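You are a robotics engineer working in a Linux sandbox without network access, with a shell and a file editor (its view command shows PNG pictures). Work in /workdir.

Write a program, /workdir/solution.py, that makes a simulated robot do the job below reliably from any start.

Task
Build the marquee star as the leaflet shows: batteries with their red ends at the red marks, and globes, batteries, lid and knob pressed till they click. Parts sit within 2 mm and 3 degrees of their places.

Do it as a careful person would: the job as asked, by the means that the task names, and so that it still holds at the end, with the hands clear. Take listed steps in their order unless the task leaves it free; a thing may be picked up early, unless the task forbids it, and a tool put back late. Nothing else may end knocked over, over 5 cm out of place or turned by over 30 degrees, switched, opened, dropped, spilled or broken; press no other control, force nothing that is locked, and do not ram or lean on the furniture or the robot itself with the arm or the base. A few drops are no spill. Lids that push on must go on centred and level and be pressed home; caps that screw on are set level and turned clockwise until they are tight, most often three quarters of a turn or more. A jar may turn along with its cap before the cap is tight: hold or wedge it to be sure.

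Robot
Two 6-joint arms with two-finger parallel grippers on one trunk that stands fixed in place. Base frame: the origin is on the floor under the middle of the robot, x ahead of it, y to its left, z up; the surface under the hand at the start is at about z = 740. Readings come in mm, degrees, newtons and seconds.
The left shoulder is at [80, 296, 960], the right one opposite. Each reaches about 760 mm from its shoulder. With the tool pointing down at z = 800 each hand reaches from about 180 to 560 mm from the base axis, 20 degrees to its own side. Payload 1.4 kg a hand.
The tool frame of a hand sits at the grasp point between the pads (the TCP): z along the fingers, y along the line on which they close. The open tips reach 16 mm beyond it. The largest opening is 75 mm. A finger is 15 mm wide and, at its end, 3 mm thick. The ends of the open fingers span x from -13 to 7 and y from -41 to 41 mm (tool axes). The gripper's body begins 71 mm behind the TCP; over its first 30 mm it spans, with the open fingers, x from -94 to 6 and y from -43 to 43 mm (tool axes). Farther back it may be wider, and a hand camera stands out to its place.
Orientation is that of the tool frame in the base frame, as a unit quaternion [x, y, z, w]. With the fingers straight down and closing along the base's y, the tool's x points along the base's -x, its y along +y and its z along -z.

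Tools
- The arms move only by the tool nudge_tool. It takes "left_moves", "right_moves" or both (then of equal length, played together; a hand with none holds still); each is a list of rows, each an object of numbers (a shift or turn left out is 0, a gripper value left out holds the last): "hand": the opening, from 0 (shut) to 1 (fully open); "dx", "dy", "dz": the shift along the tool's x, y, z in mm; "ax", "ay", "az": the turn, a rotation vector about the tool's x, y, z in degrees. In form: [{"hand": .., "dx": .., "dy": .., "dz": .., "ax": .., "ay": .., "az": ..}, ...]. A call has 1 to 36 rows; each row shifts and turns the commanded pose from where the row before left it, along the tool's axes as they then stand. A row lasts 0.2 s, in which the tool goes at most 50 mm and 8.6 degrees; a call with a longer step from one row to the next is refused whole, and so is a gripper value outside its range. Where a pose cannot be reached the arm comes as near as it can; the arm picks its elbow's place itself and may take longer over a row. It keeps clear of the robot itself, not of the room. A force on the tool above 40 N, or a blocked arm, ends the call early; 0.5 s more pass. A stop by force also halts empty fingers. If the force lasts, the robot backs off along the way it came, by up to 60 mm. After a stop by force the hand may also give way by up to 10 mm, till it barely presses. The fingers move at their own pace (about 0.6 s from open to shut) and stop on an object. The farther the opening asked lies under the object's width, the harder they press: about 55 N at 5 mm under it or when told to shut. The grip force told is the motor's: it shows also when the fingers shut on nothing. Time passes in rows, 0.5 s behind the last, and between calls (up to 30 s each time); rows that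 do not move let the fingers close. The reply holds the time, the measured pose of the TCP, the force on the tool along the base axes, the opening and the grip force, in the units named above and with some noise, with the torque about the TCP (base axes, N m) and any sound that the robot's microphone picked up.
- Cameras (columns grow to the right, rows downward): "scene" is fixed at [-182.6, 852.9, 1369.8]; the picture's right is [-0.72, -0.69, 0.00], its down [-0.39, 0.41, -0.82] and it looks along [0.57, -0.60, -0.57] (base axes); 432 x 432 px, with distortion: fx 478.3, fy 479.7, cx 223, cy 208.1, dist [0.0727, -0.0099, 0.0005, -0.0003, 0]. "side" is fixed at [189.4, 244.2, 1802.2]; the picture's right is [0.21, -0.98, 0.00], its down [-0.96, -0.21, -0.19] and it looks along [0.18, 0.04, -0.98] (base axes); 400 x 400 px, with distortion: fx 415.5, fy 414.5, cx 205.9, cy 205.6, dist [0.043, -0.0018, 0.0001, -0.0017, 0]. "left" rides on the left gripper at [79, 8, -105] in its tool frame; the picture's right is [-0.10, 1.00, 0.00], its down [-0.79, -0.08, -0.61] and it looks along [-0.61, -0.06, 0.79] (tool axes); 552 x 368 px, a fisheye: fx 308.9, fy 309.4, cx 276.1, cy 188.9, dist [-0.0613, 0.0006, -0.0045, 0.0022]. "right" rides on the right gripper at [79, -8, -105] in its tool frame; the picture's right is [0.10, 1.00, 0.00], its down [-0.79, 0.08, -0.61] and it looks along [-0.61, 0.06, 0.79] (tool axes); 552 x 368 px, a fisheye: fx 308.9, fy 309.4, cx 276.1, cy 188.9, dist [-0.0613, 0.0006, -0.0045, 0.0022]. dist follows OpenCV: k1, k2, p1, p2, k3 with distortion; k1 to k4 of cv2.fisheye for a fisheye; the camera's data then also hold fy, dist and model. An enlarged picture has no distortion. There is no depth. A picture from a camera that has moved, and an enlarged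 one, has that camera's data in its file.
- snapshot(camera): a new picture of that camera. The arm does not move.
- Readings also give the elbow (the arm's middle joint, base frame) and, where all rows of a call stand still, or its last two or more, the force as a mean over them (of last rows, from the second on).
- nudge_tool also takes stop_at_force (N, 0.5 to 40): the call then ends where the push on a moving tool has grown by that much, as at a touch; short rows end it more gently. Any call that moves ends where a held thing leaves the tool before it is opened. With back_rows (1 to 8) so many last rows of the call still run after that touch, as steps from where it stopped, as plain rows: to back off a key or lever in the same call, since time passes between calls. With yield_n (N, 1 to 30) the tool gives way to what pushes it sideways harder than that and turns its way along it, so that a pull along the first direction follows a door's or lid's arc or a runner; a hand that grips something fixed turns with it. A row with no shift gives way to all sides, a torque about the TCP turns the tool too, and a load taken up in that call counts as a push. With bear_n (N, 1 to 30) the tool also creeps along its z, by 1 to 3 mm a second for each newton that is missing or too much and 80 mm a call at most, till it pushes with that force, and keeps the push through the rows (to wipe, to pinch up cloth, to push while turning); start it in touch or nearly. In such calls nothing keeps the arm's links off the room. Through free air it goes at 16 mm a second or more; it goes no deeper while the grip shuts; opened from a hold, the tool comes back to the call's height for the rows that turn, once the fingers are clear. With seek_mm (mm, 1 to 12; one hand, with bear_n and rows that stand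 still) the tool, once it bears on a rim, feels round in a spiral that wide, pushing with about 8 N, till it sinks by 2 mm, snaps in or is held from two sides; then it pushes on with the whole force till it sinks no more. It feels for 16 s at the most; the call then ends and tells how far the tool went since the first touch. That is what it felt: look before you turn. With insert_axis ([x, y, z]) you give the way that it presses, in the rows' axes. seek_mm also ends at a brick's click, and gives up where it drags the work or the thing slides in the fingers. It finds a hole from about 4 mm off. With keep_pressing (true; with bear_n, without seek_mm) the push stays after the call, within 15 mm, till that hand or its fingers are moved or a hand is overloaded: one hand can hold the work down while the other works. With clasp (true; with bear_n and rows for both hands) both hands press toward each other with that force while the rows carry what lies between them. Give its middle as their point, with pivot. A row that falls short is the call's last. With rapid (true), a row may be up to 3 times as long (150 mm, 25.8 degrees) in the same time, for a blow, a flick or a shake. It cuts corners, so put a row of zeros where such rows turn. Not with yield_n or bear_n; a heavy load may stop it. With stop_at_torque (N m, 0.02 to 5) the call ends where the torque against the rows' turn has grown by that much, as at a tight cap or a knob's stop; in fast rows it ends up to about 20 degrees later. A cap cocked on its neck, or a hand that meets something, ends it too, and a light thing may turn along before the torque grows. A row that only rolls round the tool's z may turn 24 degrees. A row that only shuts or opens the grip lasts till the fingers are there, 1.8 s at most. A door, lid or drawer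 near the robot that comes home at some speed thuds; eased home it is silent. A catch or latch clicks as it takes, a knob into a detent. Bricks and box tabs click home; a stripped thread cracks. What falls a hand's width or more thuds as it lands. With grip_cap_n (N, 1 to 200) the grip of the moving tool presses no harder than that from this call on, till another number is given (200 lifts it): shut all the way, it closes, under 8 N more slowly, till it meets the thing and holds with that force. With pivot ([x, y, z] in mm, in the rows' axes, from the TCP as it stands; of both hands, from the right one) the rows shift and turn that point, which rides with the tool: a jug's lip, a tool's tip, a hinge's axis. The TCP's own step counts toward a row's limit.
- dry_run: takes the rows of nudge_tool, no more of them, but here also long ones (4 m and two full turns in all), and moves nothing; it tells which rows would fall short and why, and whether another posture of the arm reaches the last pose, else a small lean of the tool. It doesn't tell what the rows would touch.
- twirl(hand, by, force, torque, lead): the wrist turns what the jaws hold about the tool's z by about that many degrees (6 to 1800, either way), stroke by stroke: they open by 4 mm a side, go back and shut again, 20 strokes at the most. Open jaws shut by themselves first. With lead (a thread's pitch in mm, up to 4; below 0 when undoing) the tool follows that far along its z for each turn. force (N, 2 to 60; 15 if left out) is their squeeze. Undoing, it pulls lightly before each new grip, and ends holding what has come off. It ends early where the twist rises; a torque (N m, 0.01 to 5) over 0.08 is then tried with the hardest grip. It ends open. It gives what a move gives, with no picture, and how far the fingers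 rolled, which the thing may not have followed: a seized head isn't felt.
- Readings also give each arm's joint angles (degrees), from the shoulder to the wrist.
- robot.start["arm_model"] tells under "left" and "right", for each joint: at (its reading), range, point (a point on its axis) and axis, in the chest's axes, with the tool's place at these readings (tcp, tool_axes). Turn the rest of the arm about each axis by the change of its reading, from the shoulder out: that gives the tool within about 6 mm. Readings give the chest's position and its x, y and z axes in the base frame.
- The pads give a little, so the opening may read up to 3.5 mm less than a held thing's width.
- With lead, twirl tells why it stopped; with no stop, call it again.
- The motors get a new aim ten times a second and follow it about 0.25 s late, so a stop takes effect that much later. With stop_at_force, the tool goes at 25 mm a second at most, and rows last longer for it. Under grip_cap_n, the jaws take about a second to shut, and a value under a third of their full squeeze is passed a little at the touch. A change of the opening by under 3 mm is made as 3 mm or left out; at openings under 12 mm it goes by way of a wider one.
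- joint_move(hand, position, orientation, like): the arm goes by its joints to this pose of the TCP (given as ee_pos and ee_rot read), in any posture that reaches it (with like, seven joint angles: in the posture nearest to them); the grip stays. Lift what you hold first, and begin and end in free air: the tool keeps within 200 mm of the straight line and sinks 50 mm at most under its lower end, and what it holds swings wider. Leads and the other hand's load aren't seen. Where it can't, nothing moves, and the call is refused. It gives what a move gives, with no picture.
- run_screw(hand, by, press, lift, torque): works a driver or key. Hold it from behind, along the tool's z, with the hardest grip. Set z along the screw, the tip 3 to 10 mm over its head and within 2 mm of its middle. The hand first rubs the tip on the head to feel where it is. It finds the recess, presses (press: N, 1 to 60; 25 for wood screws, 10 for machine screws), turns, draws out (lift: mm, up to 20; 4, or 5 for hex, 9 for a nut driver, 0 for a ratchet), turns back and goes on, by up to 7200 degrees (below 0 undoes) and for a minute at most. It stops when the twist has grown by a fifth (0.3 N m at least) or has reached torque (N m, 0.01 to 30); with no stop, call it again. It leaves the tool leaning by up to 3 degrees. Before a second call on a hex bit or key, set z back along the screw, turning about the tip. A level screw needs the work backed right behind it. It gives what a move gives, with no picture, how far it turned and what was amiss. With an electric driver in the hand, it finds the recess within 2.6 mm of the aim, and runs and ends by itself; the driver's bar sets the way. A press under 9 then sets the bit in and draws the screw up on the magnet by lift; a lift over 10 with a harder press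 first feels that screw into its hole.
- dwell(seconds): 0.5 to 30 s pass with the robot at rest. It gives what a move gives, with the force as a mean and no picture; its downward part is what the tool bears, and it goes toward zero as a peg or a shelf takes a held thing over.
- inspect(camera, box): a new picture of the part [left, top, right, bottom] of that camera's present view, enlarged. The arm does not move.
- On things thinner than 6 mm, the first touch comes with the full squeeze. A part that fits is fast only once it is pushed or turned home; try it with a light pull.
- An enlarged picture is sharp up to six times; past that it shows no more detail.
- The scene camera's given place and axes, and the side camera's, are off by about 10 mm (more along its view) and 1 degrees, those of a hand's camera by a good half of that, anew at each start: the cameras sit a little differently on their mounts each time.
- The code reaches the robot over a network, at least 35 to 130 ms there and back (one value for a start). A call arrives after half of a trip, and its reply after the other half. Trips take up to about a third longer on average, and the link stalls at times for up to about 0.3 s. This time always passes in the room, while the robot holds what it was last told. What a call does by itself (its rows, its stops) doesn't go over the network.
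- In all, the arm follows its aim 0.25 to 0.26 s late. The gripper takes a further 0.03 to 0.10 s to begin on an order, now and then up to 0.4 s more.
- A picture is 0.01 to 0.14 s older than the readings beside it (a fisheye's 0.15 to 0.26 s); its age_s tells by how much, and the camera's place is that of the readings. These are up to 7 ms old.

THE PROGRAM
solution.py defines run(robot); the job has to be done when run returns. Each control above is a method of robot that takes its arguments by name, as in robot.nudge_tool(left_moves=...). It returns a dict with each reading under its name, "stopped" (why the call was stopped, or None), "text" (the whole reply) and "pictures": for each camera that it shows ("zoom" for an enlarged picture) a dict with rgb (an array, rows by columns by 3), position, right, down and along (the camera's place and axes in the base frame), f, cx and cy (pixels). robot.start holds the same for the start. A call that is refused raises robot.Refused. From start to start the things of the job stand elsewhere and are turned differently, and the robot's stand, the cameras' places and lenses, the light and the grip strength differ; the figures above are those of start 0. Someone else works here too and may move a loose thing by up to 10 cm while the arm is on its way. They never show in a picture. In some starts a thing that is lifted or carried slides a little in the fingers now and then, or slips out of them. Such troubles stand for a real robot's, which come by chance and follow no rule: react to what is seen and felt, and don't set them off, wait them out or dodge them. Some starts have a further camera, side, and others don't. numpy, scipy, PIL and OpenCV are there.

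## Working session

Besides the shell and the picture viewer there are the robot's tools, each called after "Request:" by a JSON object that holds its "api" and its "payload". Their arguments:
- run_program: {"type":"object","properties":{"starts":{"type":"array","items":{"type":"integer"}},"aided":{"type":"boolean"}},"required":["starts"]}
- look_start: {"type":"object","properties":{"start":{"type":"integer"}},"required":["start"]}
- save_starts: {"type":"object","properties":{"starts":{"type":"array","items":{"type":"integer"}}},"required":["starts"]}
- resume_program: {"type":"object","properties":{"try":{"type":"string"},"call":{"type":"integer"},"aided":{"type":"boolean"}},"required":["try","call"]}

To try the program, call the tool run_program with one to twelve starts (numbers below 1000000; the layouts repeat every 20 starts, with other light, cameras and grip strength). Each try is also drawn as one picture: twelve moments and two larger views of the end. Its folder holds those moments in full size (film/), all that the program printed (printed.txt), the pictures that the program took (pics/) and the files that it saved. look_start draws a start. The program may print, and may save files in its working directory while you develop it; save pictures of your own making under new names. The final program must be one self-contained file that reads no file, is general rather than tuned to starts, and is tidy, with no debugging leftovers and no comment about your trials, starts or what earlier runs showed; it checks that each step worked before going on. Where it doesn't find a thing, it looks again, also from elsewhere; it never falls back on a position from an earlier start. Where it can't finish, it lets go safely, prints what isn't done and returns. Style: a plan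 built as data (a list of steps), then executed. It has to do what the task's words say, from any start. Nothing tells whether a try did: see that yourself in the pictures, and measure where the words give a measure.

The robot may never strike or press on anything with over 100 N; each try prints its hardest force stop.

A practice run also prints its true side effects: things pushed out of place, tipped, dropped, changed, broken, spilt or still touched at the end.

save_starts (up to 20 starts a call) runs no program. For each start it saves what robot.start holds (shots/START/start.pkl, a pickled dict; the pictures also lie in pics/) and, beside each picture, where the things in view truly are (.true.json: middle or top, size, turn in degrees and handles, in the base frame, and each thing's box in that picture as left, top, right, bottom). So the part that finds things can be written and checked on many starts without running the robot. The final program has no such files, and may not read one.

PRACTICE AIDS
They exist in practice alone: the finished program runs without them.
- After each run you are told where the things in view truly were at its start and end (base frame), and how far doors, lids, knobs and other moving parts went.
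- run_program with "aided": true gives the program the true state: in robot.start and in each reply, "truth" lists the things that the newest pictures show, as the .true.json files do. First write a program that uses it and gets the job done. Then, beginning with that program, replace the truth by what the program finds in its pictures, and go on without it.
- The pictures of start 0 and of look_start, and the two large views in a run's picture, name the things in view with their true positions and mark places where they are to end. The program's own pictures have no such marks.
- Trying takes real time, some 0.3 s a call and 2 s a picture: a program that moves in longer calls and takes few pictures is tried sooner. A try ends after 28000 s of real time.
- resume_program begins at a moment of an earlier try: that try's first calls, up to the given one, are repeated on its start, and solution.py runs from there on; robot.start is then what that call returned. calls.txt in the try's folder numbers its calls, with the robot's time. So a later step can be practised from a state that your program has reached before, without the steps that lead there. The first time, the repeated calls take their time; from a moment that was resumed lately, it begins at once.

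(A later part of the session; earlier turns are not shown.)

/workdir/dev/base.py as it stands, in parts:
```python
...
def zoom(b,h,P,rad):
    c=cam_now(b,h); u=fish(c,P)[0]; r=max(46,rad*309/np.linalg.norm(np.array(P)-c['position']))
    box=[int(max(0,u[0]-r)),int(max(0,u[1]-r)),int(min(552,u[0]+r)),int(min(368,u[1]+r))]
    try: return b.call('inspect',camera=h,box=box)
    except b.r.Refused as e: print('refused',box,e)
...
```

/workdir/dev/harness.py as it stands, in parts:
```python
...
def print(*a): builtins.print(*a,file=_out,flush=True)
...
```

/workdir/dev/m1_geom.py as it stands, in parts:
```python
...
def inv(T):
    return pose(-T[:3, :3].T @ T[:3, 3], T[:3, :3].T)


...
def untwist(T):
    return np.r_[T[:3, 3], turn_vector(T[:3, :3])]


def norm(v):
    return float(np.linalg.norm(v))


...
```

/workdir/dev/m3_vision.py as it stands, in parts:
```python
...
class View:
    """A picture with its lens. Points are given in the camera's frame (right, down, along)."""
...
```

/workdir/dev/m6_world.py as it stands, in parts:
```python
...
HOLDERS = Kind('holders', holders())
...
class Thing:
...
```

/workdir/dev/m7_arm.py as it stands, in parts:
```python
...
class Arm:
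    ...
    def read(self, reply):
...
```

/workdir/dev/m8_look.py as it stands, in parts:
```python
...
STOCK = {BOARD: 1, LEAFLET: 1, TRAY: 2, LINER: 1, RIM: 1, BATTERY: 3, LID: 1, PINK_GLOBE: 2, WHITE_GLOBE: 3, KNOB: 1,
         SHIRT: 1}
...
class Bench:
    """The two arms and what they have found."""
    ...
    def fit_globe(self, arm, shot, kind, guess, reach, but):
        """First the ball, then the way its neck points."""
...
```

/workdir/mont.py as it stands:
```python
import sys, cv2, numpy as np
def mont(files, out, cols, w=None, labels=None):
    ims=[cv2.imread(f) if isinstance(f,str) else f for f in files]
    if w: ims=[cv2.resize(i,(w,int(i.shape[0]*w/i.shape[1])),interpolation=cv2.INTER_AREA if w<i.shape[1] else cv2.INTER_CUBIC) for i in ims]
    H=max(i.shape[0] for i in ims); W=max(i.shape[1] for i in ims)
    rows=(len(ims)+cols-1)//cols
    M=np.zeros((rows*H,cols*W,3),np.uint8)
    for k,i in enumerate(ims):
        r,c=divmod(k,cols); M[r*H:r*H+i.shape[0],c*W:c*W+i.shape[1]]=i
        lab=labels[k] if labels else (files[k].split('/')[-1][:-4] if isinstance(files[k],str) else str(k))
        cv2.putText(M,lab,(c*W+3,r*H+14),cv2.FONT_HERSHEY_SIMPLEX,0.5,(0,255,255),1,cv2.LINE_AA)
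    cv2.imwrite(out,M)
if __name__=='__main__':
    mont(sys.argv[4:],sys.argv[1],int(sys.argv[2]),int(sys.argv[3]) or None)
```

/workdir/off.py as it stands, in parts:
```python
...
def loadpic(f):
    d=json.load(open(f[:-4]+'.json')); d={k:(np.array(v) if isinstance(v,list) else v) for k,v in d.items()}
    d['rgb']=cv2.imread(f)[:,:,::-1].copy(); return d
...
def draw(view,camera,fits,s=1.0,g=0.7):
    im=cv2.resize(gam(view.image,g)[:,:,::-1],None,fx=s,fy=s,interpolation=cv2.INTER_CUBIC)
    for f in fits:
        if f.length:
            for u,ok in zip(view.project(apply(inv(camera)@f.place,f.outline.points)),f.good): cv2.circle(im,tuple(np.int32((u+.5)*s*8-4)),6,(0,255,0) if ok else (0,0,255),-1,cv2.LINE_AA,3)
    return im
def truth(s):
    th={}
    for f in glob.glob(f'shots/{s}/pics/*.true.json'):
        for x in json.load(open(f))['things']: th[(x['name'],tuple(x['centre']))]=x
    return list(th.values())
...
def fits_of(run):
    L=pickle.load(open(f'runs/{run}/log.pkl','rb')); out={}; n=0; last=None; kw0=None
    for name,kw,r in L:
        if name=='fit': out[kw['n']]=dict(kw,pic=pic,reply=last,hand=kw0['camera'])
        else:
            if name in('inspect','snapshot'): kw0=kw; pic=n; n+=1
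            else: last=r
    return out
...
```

```bash
cd /workdir && cat dev/m8_look.py
```

```text
# ----------------------------------------------------------------------------
# Finding the things, and learning how the arms err
# ----------------------------------------------------------------------------

STOCK = {BOARD: 1, LEAFLET: 1, TRAY: 2, LINER: 1, RIM: 1, BATTERY: 3, LID: 1, PINK_GLOBE: 2, WHITE_GLOBE: 3, KNOB: 1,
         SHIRT: 1}
SEARCH_GRID = np.mgrid[150:700:30, -570:810:30, TABLE:TABLE + 1].reshape(3, -1).T
TIPS = np.array([[0, -OPEN / 2, 14], [0, OPEN / 2, 14]])
BOARD_MARKS = np.array([(*at, 10) for at in (*SOCKETS, *SLOTS, SHAFT, *(polar(100, a) for a in STAR_POINTS))])
ARM_SPREAD = np.array([0.5, 0.7, 0.7, 3.5, 2.0, 2.5, 1.5, 1.5, 1.5, 5, 5, 7, 0.6, 0.6, 0.6])
HOME = np.array([0, 12, 87, 75, 95, 10])        # the posture in which an arm's TCP is where it is read


def around(points, margin):
    return np.concatenate([points + margin * step for step in np.r_[np.eye(3), -np.eye(3)]])


def hand_mask(arm):
    """Where the open hand hides the view of its own camera."""
    columns, rows = arm.lens.size // 4
    pixels = np.mgrid[:rows, :columns].reshape(2, -1).T[:, ::-1] * 4 + 1.5
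    hit = cast(hand_bodies(inv(arm.mount), OPEN), arm.lens.rays(pixels)).reshape(rows, columns) >= 0
    return cv2.resize(cv2.dilate(hit.astype(np.uint8), np.ones((5, 5))), arm.lens.size) > 0


def lookouts(arm, ground):
    """Joint angles at which the hand is high and free."""
    tools = np.array([pose([*SHOULDERS[arm.name][:2] + polar(reach, bearing), z], rz(bearing + yaw) @ ry(lean) @ DOWN)
                      for reach in (230, 300, 380, 450) for bearing in range(-60, 61, 20) for z in (850, 940)
                      for yaw in (-90, -45, 0, 45, 90) for lean in (15, -10, -35, -60)])
    joints, points = arm.joints_for(tools), hand_points(OPEN)[::3]
    lowest = (tools[:, 2, :3] @ points.T).min(1) + tools[:, 2, 3]
    return joints[(arm.room(joints).min(1) > 5) & (ground.gaps(tools, points, (25,))[0] > 25)
                  & (body_gap(tools, points) > 25) & (lowest > TABLE + 80)]


def sights(arm, joints, points):
    """How well each point is seen from each set of joint angles, from 0 to 1."""
    cameras = arm.tool_at(joints) @ arm.mount
    lines = points - cameras[:, None, :3, 3]
    local, distance = lines @ cameras[:, :3, :3], np.linalg.norm(lines, axis=2)
    pixels = arm.lens.project(local)
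    seen = arm.lens.holds(pixels, 15)
    seen[seen] = ~hand_mask(arm)[tuple(pixels[seen].astype(int).T[::-1])]
    steep, central = -lines[..., 2] / distance, local[..., 2] / distance
    return seen * np.minimum(280 / distance, 1) ** 2 * np.clip(3 * steep - 1.3, 0, 1) * np.clip(3 * central - 1.5, 0, 1)


def calibrate(arms, board):
    """Fit the arms' biases and mounts, and the backboard's place, to what the cameras saw. Gives that place."""
    def errors(x):
        for arm, own in zip(arms, x[3:].reshape(2, -1)):
            read, true = tool_at(arm.name, HOME + np.array([0 * own[:6], own[:6]]))[:, :3, 3]
            yield arm, own[:6], read - true + own[6:9], arm.told_mount @ twist(own[9:])

    def misses(x):
        middle, parts = pose([0, -40, 0]), [x[3:] / np.tile(ARM_SPREAD, 2)]
        back = inv(board @ pose([*x[:2], 0], rz(x[2])) @ middle)
        for arm, bias, shift, mount in errors(x):
            parts += [untwist(back @ pose(shift) @ tool_at(arm.name, readings + bias) @ mount @ seen @ middle)
                      / [0.8, 0.8, 0.8, 0.3, 0.3, 0.2] for readings, seen in arm.sightings]
            parts += [(apply(mount, seen) - TIPS).ravel() / 0.4 for seen in arm.fingertips]
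        return np.concatenate(parts)

    result = least_squares(misses, least_squares(misses, np.zeros(33)).x, loss='soft_l1', f_scale=2.0)
    for arm, bias, shift, mount in errors(result.x):
        arm.bias, arm.shift, arm.mount = bias, shift, mount
    note(f'calibration {result.x[3:18]} {result.x[18:]} rms {np.sqrt(np.mean(result.fun ** 2)):.2f}')
    return board @ pose([*result.x[:2], 0], rz(result.x[2]))


def convincing(kind, fit):
    share, length = {SHIRT: (0.38, 2), LEAFLET: (0.7, 1.2), RIM: (0.65, 2), TRAY: (0.85, 2.6)}.get(kind, (0.7, 3))
    return fit.share > share and fit.length > length * kind.radius and fit.hue_miss < (0.3 if kind.small else 0.6)


def lying(centre, tilt, bearing):
    return pose(centre, rz(bearing) @ ry(tilt))


def levelled(place, height):
    return pose([*place[:2, 3], height], rz(heading(place[:3, 0])))


class Bench:
    """The two arms and what they have found."""

    def __init__(self, robot):
        self.arms, self.things, self.cleared = [Arm(robot, name) for name in SIDES], [], False

    def found(self, *kinds):
        return [thing for thing in self.things if thing.kind in kinds]

    def missing(self, kinds):
        return [kind for kind in kinds if len(self.found(kind)) < STOCK[kind]]

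    @property
    def board(self):
        return self.found(BOARD)[0]

    def ground(self):
        """Till the leaflet has been looked for, the far half of the table counts as taken."""
        held = [arm.load[0] for arm in self.arms if arm.load]
        things = [thing for thing in self.things if thing not in held]
        return Ground(things if self.cleared else things + [Thing(FAR_HALF, pose([0, 0, TABLE]))])

    def use(self, arm):
        """Only one arm works at a time; the other waits at its own side."""
        for other in self.arms:
            if other is not arm and np.abs(other.joints - PARKED).max() > 8:
                other.travel(PARKED, self.ground(), OPEN)
        return arm

    def fit(self, arm, shot, solids, guess, spread, reach, but=(), axes=np.eye(3)):
        others = [t.body for t in self.things if t not in but] + hand_bodies(arm.tool, arm.width)
        fit = Fit(*shot, solids, guess, spread, others, reach, axes)
        if 0.3 < fit.share < 0.8:
            again = Fit(*shot, solids, fit.place, spread, others, reach / 2, axes)
            fit = again if again.support > fit.support else fit
        return fit

    def fit_globe(self, arm, shot, kind, guess, reach, but):
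        """First the ball, then the way its neck points."""
        ball = max((self.fit(arm, shot, kind.solids[:1], shifted(guess, step), [reach, reach, 2, 1, 1, 1], reach, but)
                    for step in around(np.zeros((1, 3)), reach) * [1, 1, 0]), key=lambda fit: fit.support)
        if ball.share < 0.35:
            return ball
        centre = ball.place[:3, 3]
        guesses = [pose(centre)] + [lying(centre, tilt, bearing) for tilt, step in ((90, 20), (125, 40), (55, 60))
                                    for bearing in range(0, 360, step)]
        fits = [self.fit(arm, shot, kind.solids, guess, [1, 1, 2, 8, 8, 15], 1.5, but) for guess in guesses]
        tilts = np.array([angle_between(fit.place[:3, 2], UP) for fit in fits])
        best = np.argmax([fit.support for fit in fits] - 0.25 * np.minimum(np.minimum(tilts, np.abs(tilts - 90)), 30))
        fit, upright = fits[best], tilts[best] < 15
        fit.place = pose(fit.place[:3, 3]) if upright else lying(fit.place[:3, 3], tilts[best], heading(fit.place[:3, 2]))
        return fit

    def on_tray(self, point):
        return any((np.abs(apply(inv(tray.place), point)[:2]) < (127, 137)).all() for tray in self.found(TRAY))

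    def rested(self, kind, place, camera):
        """A place moved along the line of sight to the height at which such a thing would lie there."""
        height = TABLE + FELT * self.on_tray(place[:3, 3]) + kind.rest + {LINER: 23, BATTERY: 5}.get(kind, 0)
        line = place[:3, 3] - camera[:3, 3]
        return shifted(place, line * (height - place[2, 3]) / line[2])

    def fit_resting(self, arm, shot, kind, guess, reach, but=()):
        if kind in GLOBES:
            return self.fit_globe(arm, shot, kind, guess, reach, but)
        height, tilt = {LINER: (4, 4), BATTERY: (4, 2), LEAFLET: (1, 1), SHIRT: (5, 1)}.get(kind, (2, 1))
        return self.fit(arm, shot, kind.solids, guess, [reach, reach, height, tilt, tilt, 10], reach, but)

    def candidates(self, arm, shot, kind):
        """Places in a whole picture at which a thing of this kind may lie."""
        if kind is LEAFLET:
            return [self.board.place @ pose([0, y, 0], rz(yaw)) for y in range(130, 260, 25) for yaw in (-8, 0, 8)]
        on_table = kind in (*SUPPORTS, SHIRT)
        floor = TABLE if on_table else TABLE + FELT + kind.rest + {LINER: 23, BATTERY: 5}.get(kind, 0)
        return [place for backdrop in (['table'] if on_table else ['felt', 'table']) for _, place in
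                scan(*shot, kind.solids[:1] if kind in GLOBES else kind.solids, kind.period, floor, backdrop,
                     hand_mask(arm), 14 if kind.small else 4)]

    def taken(self, kind, place, camera):
        """Whether something known already accounts for what is seen at a place."""
        if not kind.small:
            rivals = self.found(kind, *SUPPORTS) if kind in (*SUPPORTS, SHIRT) else self.found(kind)
            return any(norm(t.position - place[:3, 3]) < 170 for t in rivals)
        rivals = [t for t in self.things if t.kind.small or t.kind in (LEAFLET, SHIRT)]
        bodies = [(t.kind.solids, shifted(t.place, -camera[:3, 3])) for t in rivals]
        marks = [t.position for t in self.things if t.kind.small or t.kind is LINER]
        marks += list(apply(self.board.place, BOARD_MARKS[:9]))
        middle = apply(place, [0, 0, 0 if kind.rest else 8])
        return (cast(bodies, unit(middle - camera[:3, 3])[None])[0] >= 0
                or min(norm((mark - middle)[:2]) for mark in marks) < 13)

    def examine(self, arm, wanted):
        """Take a picture, and check on an enlarged one whatever looks like a thing that is still missing."""
        shot = arm.picture()
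        for kind in self.missing(wanted):
            reach, solids = np.clip(kind.radius / 5, 5, 22), kind.solids[:1] if kind in GLOBES else kind.solids
            height = 12 if kind is BOARD and not arm.sightings else 3
            fits = [self.fit(arm, shot, solids, place, [reach, reach, height, height / 4, height / 4, 10], reach)
                    for place in self.candidates(arm, shot, kind) if not self.taken(kind, place, shot[1])]
            tried = []
            for rough in sorted(fits, key=lambda fit: -fit.support):
                at = rough.place[:3, 3]
                if (rough.share > (0.35 if kind is SHIRT else 0.5) and rough.length > 1.5 * kind.radius and rough.hue_miss < 0.5
                        and len(tried) < 3 and self.missing([kind])
                        and all(norm(at - other) > 10 for other in tried) and not self.taken(kind, rough.place, shot[1])
                        and not self.confirm(arm, kind, rough.place)):
                    tried.append(at)

    def confirm(self, arm, kind, place):
        shot = arm.picture(around(apply(place, kind.points[kind.points[:, 2] < 100]), 14))
        if kind not in (*SUPPORTS, LEAFLET):
            place = self.rested(kind, place, shot[1])
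        guesses = place @ spun((0, 0, 0), (0, 90) if kind is TRAY else [0])
        fit = max((self.fit_resting(arm, shot, kind, guess, np.clip(kind.radius / 10, 4, 14)) for guess in guesses),
                  key=lambda fit: fit.support)
        good = convincing(kind, fit)
        note(f'confirm {kind.name} {good} share {fit.share:.2f} length {fit.length:.0f} hue {fit.hue_miss:.2f} at {fit.place[:3, 3]}', fit=fit)
        if good:
            self.things.append(Thing(kind, levelled(fit.place, TABLE) if kind in (*SUPPORTS, LEAFLET) else fit.place))
        return good

    def search(self, wanted, middle, spread, looks):
        """Look from wherever the most is left to see round a middle, till all that is wanted is found."""
        weights = np.exp(-0.5 * (((SEARCH_GRID[:, :2] - middle) / spread) ** 2).sum(1))
        visited = []
        while self.missing(wanted) and len(visited) < looks:
            options, ground = [], self.ground()
            for arm in self.arms:
                joints = lookouts(arm, ground)
                seen = sights(arm, joints, SEARCH_GRID)
                worth = seen @ weights / (1 + np.abs(joints - arm.joints).max(1) / 500)
                for earlier in (at for who, at in visited if who is arm):
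                    worth *= 1 - 0.8 * np.exp(-np.abs(joints - earlier).max(1) / 30)
                options.append((worth.max(), arm, joints[worth.argmax()], seen[worth.argmax()]))
            _, arm, joints, seen = max(options, key=lambda option: option[0])
            self.use(arm).travel(joints, ground, OPEN)
            note(f'look from {arm.name} {arm.tool[:3, 3]} for {[k.name for k in self.missing(wanted)]}')
            self.examine(arm, wanted)
            weights *= 1 - 0.85 * seen
            visited.append((arm, joints))

    def learn(self, arm):
        """Look at the backboard and the fingertips from several sides to learn where the hand truly is."""
        joints = lookouts(arm, self.ground())
        seen = sights(arm, joints, apply(self.board.place, BOARD_MARKS)).mean(1)
        joints, apart = joints[seen > 0.5 * seen.max()], 1e3 * seen[seen > 0.5 * seen.max()] / seen.max()
        for _ in range(11):
            goal = joints[apart.argmax()]
            apart = np.minimum(apart, np.linalg.norm((joints - goal) * [1, 1, 1, 1, 1, 0.5], axis=1))
            self.use(arm).approach(arm.tool_at(goal), 9, self.ground(), OPEN)
            doubt = (30, 16, 10)[min(len(arm.sightings), 2)]
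            shot = arm.picture(around(apply(self.board.place, BOARD_MARKS), doubt + 10))
            fit = max((self.fit(arm, shot, BOARD.solids, shifted(self.board.place, step), [30, 30, 30, 4, 4, 4], doubt,
                                [self.board]) for step in around(np.zeros((1, 3)), doubt / 3)), key=lambda f: f.support)
            note(f'board from {arm.name}: share {fit.share:.2f} length {fit.length:.0f} off {untwist(inv(self.board.place) @ fit.place)}', fit=fit)
            if fit.share < 0.7 or fit.length < 450:
                continue
            arm.sightings.append((arm.readings, inv(arm.camera) @ fit.place))
            if len(arm.sightings) > 1 and len(arm.fingertips) < 2:
                arm.fingertips += self.fingertips(arm)
            self.board.place = calibrate(self.arms, self.board.place)
            if len(arm.sightings) >= 6 and arm.fingertips:
                return
        raise Trouble(f'the {arm.name} camera gets no clear view of the backboard and the fingertips')

    def fingertips(self, arm):
        """Where the open fingertips are in the camera's frame; nothing if they don't stand out."""
        solids = [Solid(s.points + [0, side * arm.width / 2, 0], s.paint, s.traced)
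                  for side in (-1, 1) for s in FINGERS[side]]
        shot, others = arm.picture(around(apply(arm.tool, TIPS), 16)), [t.body for t in self.things]
        fit = max((Fit(*shot, solids, arm.tool @ pose(step), [8, 8, 8, 1, 1, 2], others, 10, arm.tool[:3, :3])
                   for step in around(np.zeros((1, 3)), 4)), key=lambda f: f.support)
        note(f'fingertips share {fit.share:.2f} length {fit.length:.0f} {untwist(inv(arm.tool) @ fit.place)}', fit=fit)
        return [apply(inv(arm.camera) @ fit.place, TIPS)] if fit.share > 0.8 else []

    def survey(self):
        for arm in self.arms:
            if self.missing([BOARD]):
                self.examine(arm, [BOARD])
        self.search([BOARD], (400, 150), (200, 250), 8)
        if self.missing([BOARD]):
            raise Trouble('the backboard is not in sight')
        for arm in self.arms:
            self.learn(arm)
        self.search([LEAFLET], apply(self.board.place, [0, 190, 0])[:2], (40, 170), 5)
        self.cleared = True
        wanted = [kind for kind in STOCK if kind not in (SHIRT, LEAFLET)]
        self.search(wanted, self.board.position[:2] + [30, -40], (170, 420), 10)
        self.furnish()

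    def furnish(self):
        """The holders lie in the tray that has the batteries; a shirt matters only near a part off the trays."""
        batteries = np.array([thing.position[:2] for thing in self.found(BATTERY)]).reshape(-1, 1, 2)
        for place in (tray.place @ twin for tray in self.found(TRAY) for twin in TRAY.twins):
            cradles = apply(place, [(*at, 0) for at in CRADLES])[:, :2]
            if (np.linalg.norm(batteries - cradles, axis=2) < 10).sum() >= 2:
                self.things.append(Thing(HOLDERS, place))
        strays = [part.position[:2] for part in self.things if part.kind.small and not self.on_tray(part.position)]
        if strays:
            self.search([SHIRT], max(strays, key=lambda at: norm(at - self.board.position[:2])), (120, 120), 1)
```

```bash
cd /workdir && cat dev/m9_build.py dev/harness.py dev/x1.py build.py ed.py lg.sh off.py t.py
```

```text
# ----------------------------------------------------------------------------
# Handling the parts
# ----------------------------------------------------------------------------

def aligned(kind, tool, held, goal):
    """The tool pose nearest to a given one at which a part, so held, lies at its goal."""
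    R = (tool @ held)[:3, :3]
    R = swing(R[:, 2], goal[:3, 2]) @ R
    if kind.period:
        spin = heading(goal[:3, :3].T @ R[:, 0])
        R = goal[:3, :3] @ rz(spin - wrap(spin, kind.period))
    return pose(goal[:3, 3], R) @ inv(held)


def describe(fit, guess):
    return f'share {fit.share:.2f} length {fit.length:.0f} off {untwist(inv(guess) @ fit.place)}'


class Builder(Bench):
    def seated(self):
        return [thing for thing in self.things if thing.seat is not None]

    def loose(self, kind):
        return [thing for thing in self.found(kind) if thing.seat is None]

    def move_board(self, place):
        self.board.place = place
        for thing in self.seated():
            thing.place = place @ thing.seat

    def sight_board(self, arm, reach=6):
        """Fit the backboard with all that is on it."""
        solids = BOARD.solids + [solid.moved(thing.seat) for thing in self.seated() for solid in thing.kind.solids]
        guess = levelled(self.board.place, TABLE)
        shot = arm.picture(around(apply(guess, BOARD_MARKS), 15))
        fit = self.fit(arm, shot, solids, guess, [reach, reach, 2, 0.7, 0.7, 2], reach, [self.board, *self.seated()])
        note(f'board {describe(fit, guess)}', fit=fit)
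        if fit.share > 0.6 and fit.length > 150:
            self.move_board(fit.place)
            return True
        return False

    def sight_part(self, arm, part, reach):
        shot = arm.picture(around(apply(part.place, part.kind.points), reach + 3))
        fit = self.fit_resting(arm, shot, part.kind, part.place, reach, [part])
        note(f'sight {part.kind.name} {describe(fit, part.place)} at {fit.place[:3, 3]}', fit=fit)
        if not convincing(part.kind, fit):
            raise Trouble(f'the {part.kind.name} is not where it was')
        part.place = fit.place

    def sight_load(self, arm, seat=None):
        """See how the part sits in the fingers, and in the same picture just where its seat is."""
        part, grasp = arm.load
        guess = part.place
        points = apply(guess, part.kind.points)
        shot = arm.picture(around(points if seat is None else np.r_[points, apply(self.board.place @ seat, part.kind.points)], 6))
        fit = self.fit(arm, shot, part.kind.solids, guess, [3, 1, 3, 3, 8, 3], 5, [part], arm.tool[:3, :3])
        note(f'held {part.kind.name} {describe(fit, guess)} in tool {(inv(arm.tool) @ fit.place)[:3, 3]}', fit=fit)
        if fit.share < 0.6:
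            raise Trouble(f'the {part.kind.name} is not in the hand as it should be')
        part.place, arm.load = fit.place, (part, inv(fit.place) @ arm.tool)
        if seat is not None and part.kind.small:
            fit = self.fit(arm, shot, BOARD.solids, self.board.place, [1, 1, 0.3, 0.1, 0.1, 0.3], 2.5, [self.board])
            note(f'seat {describe(fit, self.board.place)}', fit=fit)
            if fit.share > 0.6:
                self.move_board(fit.place)

    def pick(self, part, leg):
        arm, kind = self.use(leg.arm), part.kind
        arm.approach(raised(leg.take, HOVER), 9, self.ground(), leg.width + 25)
        self.sight_part(arm, part, 8)
        take = aligned(kind, leg.take, inv(leg.grasp), part.place)
        arm.approach(raised(take, HOVER / 2), HOVER / 2, width=leg.width + SLACK + 6)
        self.sight_part(arm, part, 3)
        take = aligned(kind, take, inv(leg.grasp), part.place)
        arm.settle(take, HOVER / 2, 1.2, (0, 0, 12), leg.width + SLACK)
        grasp = inv(part.place) @ arm.tool @ pose([0, (inv(arm.tool) @ take)[1, 3], 0])
        arm.grip(0)
        note(f'gripped width {arm.width} for {leg.width} miss {arm.miss(take)} force {arm.force}')
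        if abs(arm.width + 1 - leg.width) > 3.5:
            raise Trouble(f'the fingers did not get hold of the {kind.name}')
        arm.load = part, grasp
        arm.plumb(HOVER)
        note(f'lifted width {arm.width} force {arm.force}')

    def let_go(self, arm, width):
        arm.load = None
        arm.grip(width)
        arm.plumb(HOVER)

    def set_down(self, leg):
        arm = leg.arm
        part, _ = arm.load
        goal = leg.put @ inv(leg.grasp)
        arm.approach(raised(leg.put, HOVER), 9, self.ground())
        self.sight_load(arm)
        held = inv(arm.load[1])
        put = aligned(part.kind, leg.put, held, goal)
        arm.settle(raised(put, 4), HOVER - 4, 2.5, held[:3, 3])
        arm.plumb(-arm.miss(put, held[:3, 3])[2] - 2)
        note(f'set down miss {arm.miss(put, held[:3, 3])} force {arm.force}')
        self.let_go(arm, leg.width + SLACK)

    def press(self, arm, put, point, forces):
        for force in forces:
            clicked = arm.bear(-force * UP, point)
            note(f'press {force}: click {clicked} miss {arm.miss(put, point)} force {arm.force} width {arm.width}')
            if clicked:
                break
        arm.bear(0 * UP, point)
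        note(f'relaxed miss {arm.miss(put, point)} force {arm.force}')
        return clicked

    def insert(self, leg, step):
        arm = leg.arm
        part, _ = arm.load
        kind = part.kind
        arm.approach(raised(leg.put, HOVER), 9, self.ground())
        self.sight_board(arm)
        self.sight_load(arm, step.seat)
        held = inv(arm.load[1])
        put = aligned(kind, leg.put, held, self.board.place @ step.seat)
        point = held[:3, 3] + held[:3, 2] * kind.points[:, 2].min()
        note(f'put changes by {untwist(inv(leg.put) @ put)}')
        arm.settle(raised(put, kind.entry + 3), HOVER - kind.entry - 3, 0.6, point)
        note(f'above miss {arm.miss(put, point)} force {arm.force}')
        self.sight_board(arm, 3)
        self.sight_load(arm, step.seat)
        note(f'seen miss {untwist(inv(self.board.place @ step.seat) @ part.place)}')
        clicked = arm.plumb(-arm.miss(put, point)[2] - 3 + 7 * (kind is BATTERY))
        note(f'down click {clicked} miss {arm.miss(put, point)} force {arm.force}')
        if kind is not BATTERY:
            self.press(arm, put, point, (3, 8, 14, 20, 27, 34) if step.clicks else (3, 6))
        self.let_go(arm, leg.width + SLACK)
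        self.check(arm, part, step)
        if kind is BATTERY:
            top = pose(apply(part.place, [0, 0, 7.1]), put[:3, :3]) @ pose([0, 0, -16])
            arm.settle(raised(top, 4), HOVER - 4, 1, (0, 0, 16), 0)
            arm.plumb(-6)
            self.press(arm, top, (0, 0, 16), (3, 8, 14, 20, 27, 34))
            arm.plumb(HOVER, 40)
            self.check(arm, part, step)
        part.seat = inv(self.board.place) @ part.place

    def check(self, arm, part, step):
        arm.approach(arm.tool, 9, width=OPEN)
        self.sight_board(arm)
        guess = aligned(part.kind, part.place, np.eye(4), self.board.place @ step.seat)
        shot = arm.picture(around(apply(guess, part.kind.points), 14))
        fit = self.fit(arm, shot, part.kind.solids, guess, [3, 3, 4, 4, 4, 4], 6, [part])
        note(f'check {part.kind.name} {describe(fit, guess)}', fit=fit)
        part.place = fit.place

    def install(self, step):
        seat = self.board.place @ step.seat
        part, leg = min(((part, first_leg(self.arms, self.things, part, seat)) for part in self.loose(step.kind)),
                        key=lambda choice: choice[1].cost)
        while True:
            note(f'LEG {step.title}: {leg.arm.name} cost {leg.cost:.1f} last {leg.last} take {leg.take[:3, 3]} z {leg.take[:3, 2]} put {leg.put[:3, 3]} z {leg.put[:3, 2]}')
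            if not np.isfinite(leg.cost):
                raise Trouble(f'no hand can get at the {step.kind.name}')
            if leg.last and step.kind is LINER:
                self.use(leg.arm).approach(raised(leg.put, HOVER), 9, self.ground(), OPEN)
                self.sight_board(leg.arm)
            self.pick(part, leg)
            if leg.last:
                return self.insert(leg, step)
            self.set_down(leg)
            leg = first_leg(self.arms, self.things, part, seat)


# ----------------------------------------------------------------------------
# The plan, in the leaflet's order. Seats are given in the backboard's frame
# ----------------------------------------------------------------------------

@dataclass
class Step:
    title: str
    kind: Kind
    seat: np.ndarray
    clicks: bool


PLAN = [
    Step('glitter liner over the sockets', LINER, pose([0, 0, 9.4]), False),
    Step('rim round the liner', RIM, pose([0, 0, 3]), False),
    Step('white globe at the top', WHITE_GLOBE, pose([*SOCKETS[0], 29.5]), True),
    Step('pink globe on the left', PINK_GLOBE, pose([*SOCKETS[1], 29.5]), True),
    Step('pink globe on the right', PINK_GLOBE, pose([*SOCKETS[2], 29.5]), True),
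    Step('white globe at the lower left', WHITE_GLOBE, pose([*SOCKETS[3], 29.5]), True),
    Step('white globe at the lower right', WHITE_GLOBE, pose([*SOCKETS[4], 29.5]), True),
    Step('middle battery', BATTERY, pose([*SLOTS[1], 12.7]), True),
    Step('upper battery', BATTERY, pose([*SLOTS[0], 12.7]), True),
    Step('lower battery', BATTERY, pose([*SLOTS[2], 12.7]), True),
    Step('battery lid', LID, pose([*SLOTS[1], 13]), True),
    Step('dimmer knob', KNOB, pose([*SHAFT, 9.5]), True),
]


# ---- dev harness
import builtins, pickle, time, traceback
np.set_printoptions(precision=2, suppress=True, linewidth=220)
_out=open('out.txt','w'); _n=[0]; _log=[]; _t=[0.0]; _t0=time.time()
def print(*a): builtins.print(*a,file=_out,flush=True)
def note(text, fit=None):
    tag=''
    if fit is not None and fit.length:
        view,camera=fit.shot; _n[0]+=1; tag=f' [f{_n[0]:03d}]'
        im=(255*(view.image/255.)**0.7).astype(np.uint8)[:,:,::-1].copy()
        for u,ok in zip(view.project(apply(inv(camera)@fit.place,fit.outline.points)),fit.good): cv2.circle(im,tuple(np.int32((u+.5)*8-4)),7,(0,255,0) if ok else (0,0,255),-1,cv2.LINE_AA,3)
        cv2.putText(im,text[:60],(3,im.shape[0]-6),cv2.FONT_HERSHEY_SIMPLEX,0.5,(0,255,255),1,cv2.LINE_AA)
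        cv2.imwrite(f'f{_n[0]:03d}.jpg',im,[cv2.IMWRITE_JPEG_QUALITY,85])
        _log.append(('fit',dict(n=_n[0],text=text,camera=camera,place=fit.place,call=_calls[0]),None))
    print(f'{_calls[0]:4d} {_t[0]:6.1f} {text}{tag}')
_calls=[0]
class _Spy:
    def __init__(s,r): s._r=r; s.start=r.start; s.Refused=r.Refused
    def __getattr__(s,name):
        def f(**kw):
            r=getattr(s._r,name)(**kw); _calls[0]+=1; _t[0]=r.get('time_s',_t[0])
            _log.append((name,kw,{k:(v if k!='pictures' else {a:{c:d for c,d in b.items() if c!='rgb'} for a,b in v.items()}) for k,v in r.items()}))
            odd=[l for l in r['text'].split('\n') if not l.startswith(('time_s','left_','right_','chest','left j','right j')) and 'of its own' not in l]
            if odd and name=='nudge_tool': note('REPLY '+' / '.join(odd))
            return r
        return f
_KINDS={k.name:k for k in [*STOCK,HOLDERS]}
def dump(bench,name='state'):
    bench.arms[0].robot.dwell(seconds=0.5)
    arms=[{k:v for k,v in vars(a).items() if k not in('robot','load','lens')}|dict(lens=vars(a.lens)|dict(image=None),load=a.load and (bench.things.index(a.load[0]),a.load[1])) for a in bench.arms]
    pickle.dump(dict(things=[(t.kind.name,t.place,t.seat) for t in bench.things],arms=arms,calls=_calls[0]),open(name+'.pkl','wb'))
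    note(f'CHECKPOINT {name}')
def restore(robot):
    import base64
    sts=[pickle.loads(base64.b64decode(x)) for x in _STATE]; S=robot.start
    def off(st):
        if 'left_ee_pos' in S: return sum(norm(tool_at(d['name'],d['readings'])[:3,3]-S[d['name']+'_ee_pos']) for d in st['arms'])
        return min(norm((tool_at(d['name'],d['readings'])@d['told_mount'])[:3,3]-p['position']) for d in st['arms'] for p in S['pictures'].values())
    st=min(sts,key=off); print('restored, off',off(st)); b=Builder.__new__(Builder); b.things=[]; b.arms=[]; b.cleared=True; _calls[0]=st['calls']
    for n,p,s in st['things']: t=Thing(_KINDS[n],p); t.seat=s; b.things.append(t)
    for d in st['arms']:
        a=Arm.__new__(Arm); vars(a).update(d); a.robot=robot; a.lens=View.__new__(View); vars(a.lens).update(d['lens']); a.load=d['load'] and (b.things[d['load'][0]],d['load'][1]); b.arms.append(a)
    return b
def run(robot):
    try: main(_Spy(robot))
    except BaseException: print(traceback.format_exc()); builtins.print(traceback.format_exc().strip().split('\n')[-1])
    print('real',time.time()-_t0,'cpu',time.process_time())
    pickle.dump(_log,open('log.pkl','wb'))
def main(robot):
    if _STATE: b=restore(robot)
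    else:
        b=Builder(robot); b.survey(); dump(b,'c0')
        for t in b.things: print(t.kind.name,t.position,'yaw %.0f'%heading(t.place[:3,0]),'axis',t.place[:3,2])
    for i,step in enumerate(PLAN[:STOP]):
        if i<len(b.seated()): continue
        b.install(step); dump(b,f'c{i+1}')
STOP=4
import sys,glob,base64,pickle
s=''.join(open(f).read() for f in sorted(glob.glob('dev/m[0-9]*.py')))
if len(sys.argv)>1:
    s+=open('dev/harness.py').read()+open(f'dev/{sys.argv[1]}.py').read()
    raws=[open(f'runs/{f}.pkl','rb').read() for f in sys.argv[2:]]
    s+=f'\n_STATE={[base64.b64encode(raw) for raw in raws]!r}\n'
    for f,raw in zip(sys.argv[2:],raws): print(f,'resume at call',pickle.loads(raw)['calls'])
open('solution.py','w').write(s); compile(s,'solution.py','exec'); print(len(s.splitlines()),'lines')
def sub(f,*pairs):
    import glob
    f=glob.glob(f'dev/{f}*.py')[0] if not f.endswith('.py') else f
    s=open(f).read()
    for a,b in zip(pairs[::2],pairs[1::2]):
        assert a in s,(f,a)
        s=s.replace(a,b)
    open(f,'w').write(s)
#!/bin/bash
# lg.sh run [from-pattern] 
sed -n "/${2:-.}/,\$p" runs/$1/out.txt | cut -c1-${3:-150} | grep -v "^ *File\|^    [a-z~]\|^ *~"
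import json,glob,pickle,os,time,sys
for f in sorted(glob.glob('dev/m[0-9]*.py')): exec(compile(open(f).read(),f,'exec'))
from mont import mont
np.set_printoptions(precision=2, suppress=True, linewidth=200)
if os.path.exists('v/a.png'): os.remove('v/a.png')
def loadpic(f):
    d=json.load(open(f[:-4]+'.json')); d={k:(np.array(v) if isinstance(v,list) else v) for k,v in d.items()}
    d['rgb']=cv2.imread(f)[:,:,::-1].copy(); return d
def campose(p): return pose(p['position'],Rotation.from_matrix(np.array([p[k] for k in('right','down','along')]).T).as_matrix())
def rd(r,h): return pose(r[h+'_ee_pos'],Rotation.from_quat(r[h+'_ee_rot']).as_matrix())
def gam(im,g=0.5): return (255*(im/255.)**g).astype(np.uint8)
def draw(view,camera,fits,s=1.0,g=0.7):
    im=cv2.resize(gam(view.image,g)[:,:,::-1],None,fx=s,fy=s,interpolation=cv2.INTER_CUBIC)
    for f in fits:
        if f.length:
            for u,ok in zip(view.project(apply(inv(camera)@f.place,f.outline.points)),f.good): cv2.circle(im,tuple(np.int32((u+.5)*s*8-4)),6,(0,255,0) if ok else (0,0,255),-1,cv2.LINE_AA,3)
    return im
def truth(s):
    th={}
    for f in glob.glob(f'shots/{s}/pics/*.true.json'):
        for x in json.load(open(f))['things']: th[(x['name'],tuple(x['centre']))]=x
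    return list(th.values())
def true_things(s,tr=None):
    out=[]
    for t in tr or truth(s):
        c=np.array(t['centre']); R=rz(t['yaw']); n=t['name']; foot=t['foot_top_z'][0]
        at=lambda k,off,z: out.append(Thing(k,pose([*(c+R@[*off,0])[:2],z],R)))
        if n=='star backboard': at(BOARD,(0,25.85),740)
        elif n=='globe tray': at(TRAY,(0,0),740); at(HOLDERS,(0,0),740)
        elif n=='star tray': at(TRAY,(0,0),740)
        elif n=='glitter liner': at(LINER,(0,-9.5),c[2]-9.5)
        elif n=='star rim': at(RIM,(0,-10.3),c[2]-13)
        elif n=='battery': at(BATTERY,(0,0),c[2])
        elif n=='battery lid': at(LID,(0,0),foot)
        elif n=='dimmer knob': at(KNOB,(0,0),foot)
        elif n=='marquee leaflet': at(LEAFLET,(0,-96),740)
        elif 'shirt' in n: at(SHIRT,(0,0),740)
        elif 'globe' in n:
            R=R@ry(t['tilt']); out.append(Thing(PINK_GLOBE if 'pink' in n else WHITE_GLOBE,pose(c+R@[0,0,2.6],R)))
    return out

def read_joints(name,reply):
    angles = np.delete(reply[f'{name}_joint angles'], 2)
    J, miss = jacobian(name, angles), reply[f'{name}_ee_pos'] - tool_at(name, angles)[:3, 3]
    return angles + J.T @ np.linalg.solve(J @ J.T + 11 * np.eye(3), miss)
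def fits_of(run):
    L=pickle.load(open(f'runs/{run}/log.pkl','rb')); out={}; n=0; last=None; kw0=None
    for name,kw,r in L:
        if name=='fit': out[kw['n']]=dict(kw,pic=pic,reply=last,hand=kw0['camera'])
        else:
            if name in('inspect','snapshot'): kw0=kw; pic=n; n+=1
            else: last=r
    return out
def view_of(run,f):
    return View(loadpic(sorted((p for p in glob.glob(f"runs/{run}/pics/*.png") if '/000_' not in p),key=lambda p:int(p.split('/')[-1].split('_')[0]))[f['pic']]))
exec(open('off.py').read())
note=lambda *a,**k:None
st=pickle.load(open('runs/015_start0/c2.pkl','rb')); K={k.name:k for k in [*STOCK,HOLDERS]}
b=Bench.__new__(Bench); b.things=[Thing(K[n],p) for n,p,s in st['things']]
f=fits_of('015_start0')[9]; 
P=sorted(glob.glob('runs/015_start0/pics/*zoom.png'))[-2]; pic=loadpic(P)
class A: tool=f['camera']@inv(st['arms'][1]['mount']); width=50
g=min((t for t in b.things if t.kind is WHITE_GLOBE),key=lambda t:norm(t.position-f['place'][:3,3])); ims=[]
for sc in (1,0.45):
    p=dict(pic,rgb=cv2.resize(pic['rgb'],None,fx=sc,fy=sc,interpolation=cv2.INTER_AREA),f=pic['f']*sc,cx=(pic['cx']+.5)*sc-.5,cy=(pic['cy']+.5)*sc-.5); v=View(p)
    F=b.fit_globe(A,(v,f['camera']),WHITE_GLOBE,g.place,8,[g]); print(g.position,g.place[:3,2],F.share,F.length,F.place[:3,3],F.place[:3,2],F.swell)
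    ims.append(cv2.resize(draw(v,f['camera'],[F],1/sc),(552,552)))
cv2.imwrite('v/a.png',np.hstack(ims))
```

```bash
cd /workdir && ls runs/015_start0 runs/015_start0/pics | head -80; cat runs/015_start0/out.txt | cut -c1-200; ls runs/013_start0/pics | head -20
```

```text
runs/015_start0:
c2.pkl
calls.txt
f001.jpg
f002.jpg
f003.jpg
f004.jpg
f005.jpg
f006.jpg
f007.jpg
f008.jpg
f009.jpg
film
film.png
log.pkl
out.txt
pics
printed.txt
solution.py

runs/015_start0/pics:
111_zoom.json
111_zoom.png
113_zoom.json
113_zoom.png
115_zoom.json
115_zoom.png
121_zoom.json
121_zoom.png
122_zoom.json
122_zoom.png
128_zoom.json
128_zoom.png
129_zoom.json
129_zoom.png
139_zoom.json
139_zoom.png
140_zoom.json
140_zoom.png
145_zoom.json
145_zoom.png
148_zoom.json
148_zoom.png
restored, off 4.936059767878552
  87    0.0 LEG rim round the liner: left cost 0.0 last True take [404.95 520.51 773.22] z [-0. -0. -1.] put [507.25 233.28 772.69] z [-0. -0. -1.]
  89  179.0 sight rim share 0.86 length 697 off [-0.78  0.33  2.06  0.6  -0.52 -0.19] at [433.73 579.55 745.02] [f001]
  91  182.1 sight rim share 0.92 length 547 off [ 0.06 -0.21 -0.25 -0.06  0.05  0.02] at [433.93 579.51 744.77] [f002]
  92  185.3    settle 0 [-0.79  0.71 -0.71] turn 0.41
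  93  187.1 gripped width 2.3 for 3.6 miss [-0.73  0.44 -1.09] force [-1.27 -0.42  1.11]
  94  189.7 lifted width 2.3 force [ 1.1  0.6 -2.1]
  96  194.5 board share 0.89 length 1027 off [ 0.41  0.33 -0.36 -0.06 -0.38 -0.03] [f003]
  97  194.5 held rim share 0.92 length 638 off [-0.71  0.83 -2.81  2.05  1.97  0.17] in tool [-43.56  50.08  31.78] [f004]
  97  194.5 put changes by [ 1.4  -0.28 -0.12  0.19 -2.43 -0.1 ]
  98  198.1    settle 0 [-0.21 -1.22  0.91] turn 0.38
  99  200.9    settle 1 [-1.06  0.51  0.13] turn 0.34
 100  203.7    settle 2 [-0.68  1.1  -0.69] turn 0.38
 101  206.4    settle 3 [ 0.14 -0.83 -0.15] turn 0.23
 101  206.4 above miss [ 0.14 -0.83 12.35] force [-1.22  0.52  0.55]
 102  206.4 board share 0.89 length 802 off [-0.04  0.23 -0.72 -0.16 -0.39 -0.08] [f005]
 103  206.4 held rim share 0.86 length 668 off [-0.16 -0.05  0.43 -0.18 -0.04 -0.02] in tool [-43.51  49.92  31.35] [f006]
 103  206.4 seen miss [   1.04    0.09   13.13   -0.12    0.55 -143.78]
 104  208.6 down click False miss [-0.26  0.03  6.83] force [ 1.8 -1.2  4.4]
 105  210.4 press 3: click False miss [-0.48  0.8   6.17] force [ 2.14 -0.68  3.34] width 1.9
 106  212.2 press 6: click False miss [-2.14 -0.48 -0.34] force [0.44 0.98 5.16] width 1.9
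 107  214.0 relaxed miss [-1.77  0.84  1.42] force [-1.77  0.18 -0.11]
 111  220.9 board share 0.84 length 1037 off [ 1.12 -0.65 -0.04 -0.11 -0.36 -0.02] [f007]
 112  220.9 check rim share 0.93 length 597 off [ 0.95  0.66 -0.76  0.09  0.29  0.15] [f008]
 113  222.4 CHECKPOINT c2
 113  222.4 LEG white globe at the top: right cost 9.3 last False take [548.62 -68.29 764.52] z [ 0.6   0.44 -0.67] put [451.2  -74.78 773.43] z [-0.1   0.56 -0.82]
 116  235.9 sight white globe share 0.71 length 55 off [   4.54    2.75    5.93 -109.36  -36.07  103.88] at [552.84 -68.58 751.64] [f009]
 117  242.1 REPLY right hand out of reach, approached as far as the arm can: row 20 (row 20: joint 4 at its end (1 is at the shoulder); short by 5.0 mm and 2.0 degrees)
 119  242.9 sight white globe share 0.00 length 0 off [3. 0. 0. 0. 0. 0.] at [555.84 -68.58 751.64]
Traceback (most recent call last):
  File "solution.py", line 1545, in run
    try: main(_Spy(robot))
         ~~~~^^^^^^^^^^^^^
  File "solution.py", line 1556, in main
    b.install(step); dump(b,f'c{i+1}')
    ~~~~~~~~~^^^^^^
  File "solution.py", line 1466, in install
    self.pick(part, leg)
    ~~~~~~~~~^^^^^^^^^^^
  File "solution.py", line 1375, in pick
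    self.sight_part(arm, part, 3)
    ~~~~~~~~~~~~~~~^^^^^^^^^^^^^^
  File "solution.py", line 1349, in sight_part
    raise Trouble(f'the {part.kind.name} is not where it was')
<run_path>.Trouble: the white globe is not where it was

real 130.41630291938782 cpu 6.470696732
000_left.json
000_left.png
000_right.json
000_right.png
000_scene.json
000_scene.png
000_side.json
000_side.png
001_left.json
001_left.png
002_zoom.json
002_zoom.png
006_zoom.json
006_zoom.png
009_zoom.json
009_zoom.png
010_zoom.json
010_zoom.png
013_zoom.json
013_zoom.png
```

View /workdir/start0/pics/000_side.png

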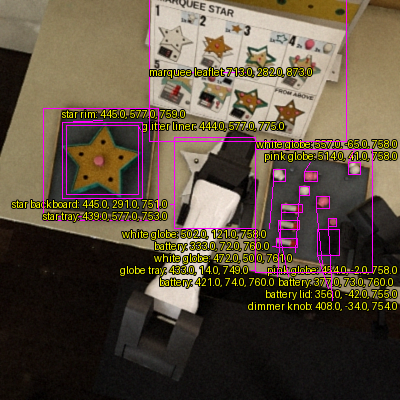

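```bash
cd /workdir && cat > t.py <<'EOF'
exec(open('off.py').read())
note=lambda *a,**k:None
st=pickle.load(open('runs/015_start0/c2.pkl','rb')); K={k.name:k for k in [*STOCK,HOLDERS]}
b=Bench.__new__(Bench); b.things=[Thing(K[n],p) for n,p,s in st['things']]
for t in b.things: print(t.kind.name,t.position,t.place[:3,2])
f=fits_of('015_start0')[9]; 
P=sorted(glob.glob('runs/015_start0/pics/*zoom.png'))[-2]; pic=loadpic(P)
class A: tool=f['camera']@inv(st['arms'][1]['mount']); width=50
g=min((t for t in b.things if t.kind is WHITE_GLOBE),key=lambda t:norm(t.position-f['place'][:3,3])); ims=[]
v=View(pic)
F=b.fit_globe(A,(v,f['camera']),WHITE_GLOBE,g.place,8,[g]); print(g.position,g.place[:3,2],F.share,F.length,F.place[:3,3],F.place[:3,2],F.swell)
print(f['camera'], [ (a['bias'],a['shift'],untwist(inv(a['told_mount'])@a['mount'])) for a in st['arms']])
im=draw(v,f['camera'],[F],1.5)
cv2.imwrite('v/a.png',im)
for t in truth(0): print(t['name'],t['centre'],t['yaw'],t.get('tilt'),t.get('size'),t['foot_top_z'])
EOF
python3 t.py
```

```text
backboard [471.39 287.97 739.96] [0.   0.01 1.  ]
leaflet [618.56 286.69 740.  ] [ 0. -0.  1.]
tray [438.58 578.75 740.  ] [0. 0. 1.]
liner [471.48 287.92 749.69] [0.   0.01 1.  ]
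rim [470.34 288.48 742.2 ] [0.   0.01 1.  ]
battery [378.3   73.92 755.58] [0. 0. 1.]
battery [422.59  75.83 756.27] [-0.  0.  1.]
pink globe [458.72  -0.83 755.2 ] [ 0.9  -0.44  0.06]
pink globe [514.18  47.74 756.81] [-0.24  0.97  0.03]
white globe [480.59  39.92 748.22] [ 0.13 -0.78 -0.62]
white globe [501.95 129.77 759.38] [ 0.59  0.8  -0.04]
white globe [555.78 -62.99 756.48] [-0.8  -0.59 -0.05]
knob [409.79 -33.24 742.14] [0. 0. 1.]
tray [431.14  12.55 740.  ] [0. 0. 1.]
battery [331.6   70.64 761.71] [-0.    0.03  1.  ]
lid [355.35 -43.28 749.35] [ 0.02 -0.01  1.  ]
holders [431.14  12.55 740.  ] [0. 0. 1.]
[555.78 -62.99 756.48] [-0.8  -0.59 -0.05] 0.9318181818181818 61.27835824159873 [552.83 -68.58 751.62] [-0.79 -0.62 -0.06] 0.002117006359070639
[[  -0.65    0.01    0.76  452.09]
 [   0.75    0.11    0.65 -145.41]
 [  -0.08    0.99   -0.08  817.19]
 [   0.      0.      0.      1.  ]] [(array([-0.35, -0.71,  0.09, -0.22, -1.67,  2.2 ]), array([-0.21,  7.02, -0.95]), array([-2.92, -2.68, -0.39,  0.2 ,  0.56, -0.06])), (array([-0.03,  0.15, -0.12, -1.19,  1.75, -0.11]), array([-5.77,  2.94,  0.16]), array([ 4.47, -0.46,  8.79,  0.07,  0.74, -0.51]))]
star backboard [445.0, 291.0, 751.0] -96.0 0 [206.0, 268.0, 22.0] [740.0, 762.0]
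glitter liner [444.0, 577.0, 775.0] -83.0 0 [189.0, 180.0, 19.0] [766.0, 785.0]
star rim [445.0, 577.0, 759.0] -83.0 0 [205.0, 195.0, 26.0] [746.0, 772.0]
white globe [502.0, 121.0, 758.0] 145.0 90 [25.0, 24.0, 30.0] [746.0, 770.0]
pink globe [514.0, 41.0, 758.0] -167.0 90 [25.0, 24.0, 30.0] [746.0, 770.0]
white globe [557.0, -65.0, 758.0] -52.0 95 [25.0, 24.0, 30.0] [745.0, 772.0]
white globe [472.0, 50.0, 761.0] -89.0 0 [25.0, 24.0, 30.0] [746.0, 775.0]
pink globe [454.0, -2.0, 758.0] 62.0 90 [25.0, 24.0, 30.0] [746.0, 770.0]
battery [333.0, 72.0, 760.0] -89.0 9 [50.0, 14.0, 14.0] [752.0, 768.0]
battery [377.0, 73.0, 760.0] -89.0 9 [50.0, 14.0, 14.0] [752.0, 768.0]
battery [421.0, 74.0, 760.0] -89.0 9 [50.0, 14.0, 14.0] [752.0, 768.0]
battery lid [356.0, -42.0, 755.0] -89.0 0 [70.0, 57.0, 18.0] [746.0, 764.0]
dimmer knob [408.0, -34.0, 754.0] -69.0 0 [18.0, 18.0, 16.0] [746.0, 762.0]
globe tray [433.0, 14.0, 749.0] -89.0 0 [260.0, 280.0, 18.0] [740.0, 758.0]
star tray [439.0, 577.0, 753.0] -83.0 0 [260.0, 280.0, 26.0] [740.0, 766.0]
marquee leaflet [713.0, 282.0, 873.0] -92.0 0 [420.0, 193.0, 265.0] [740.0, 1005.0]
```

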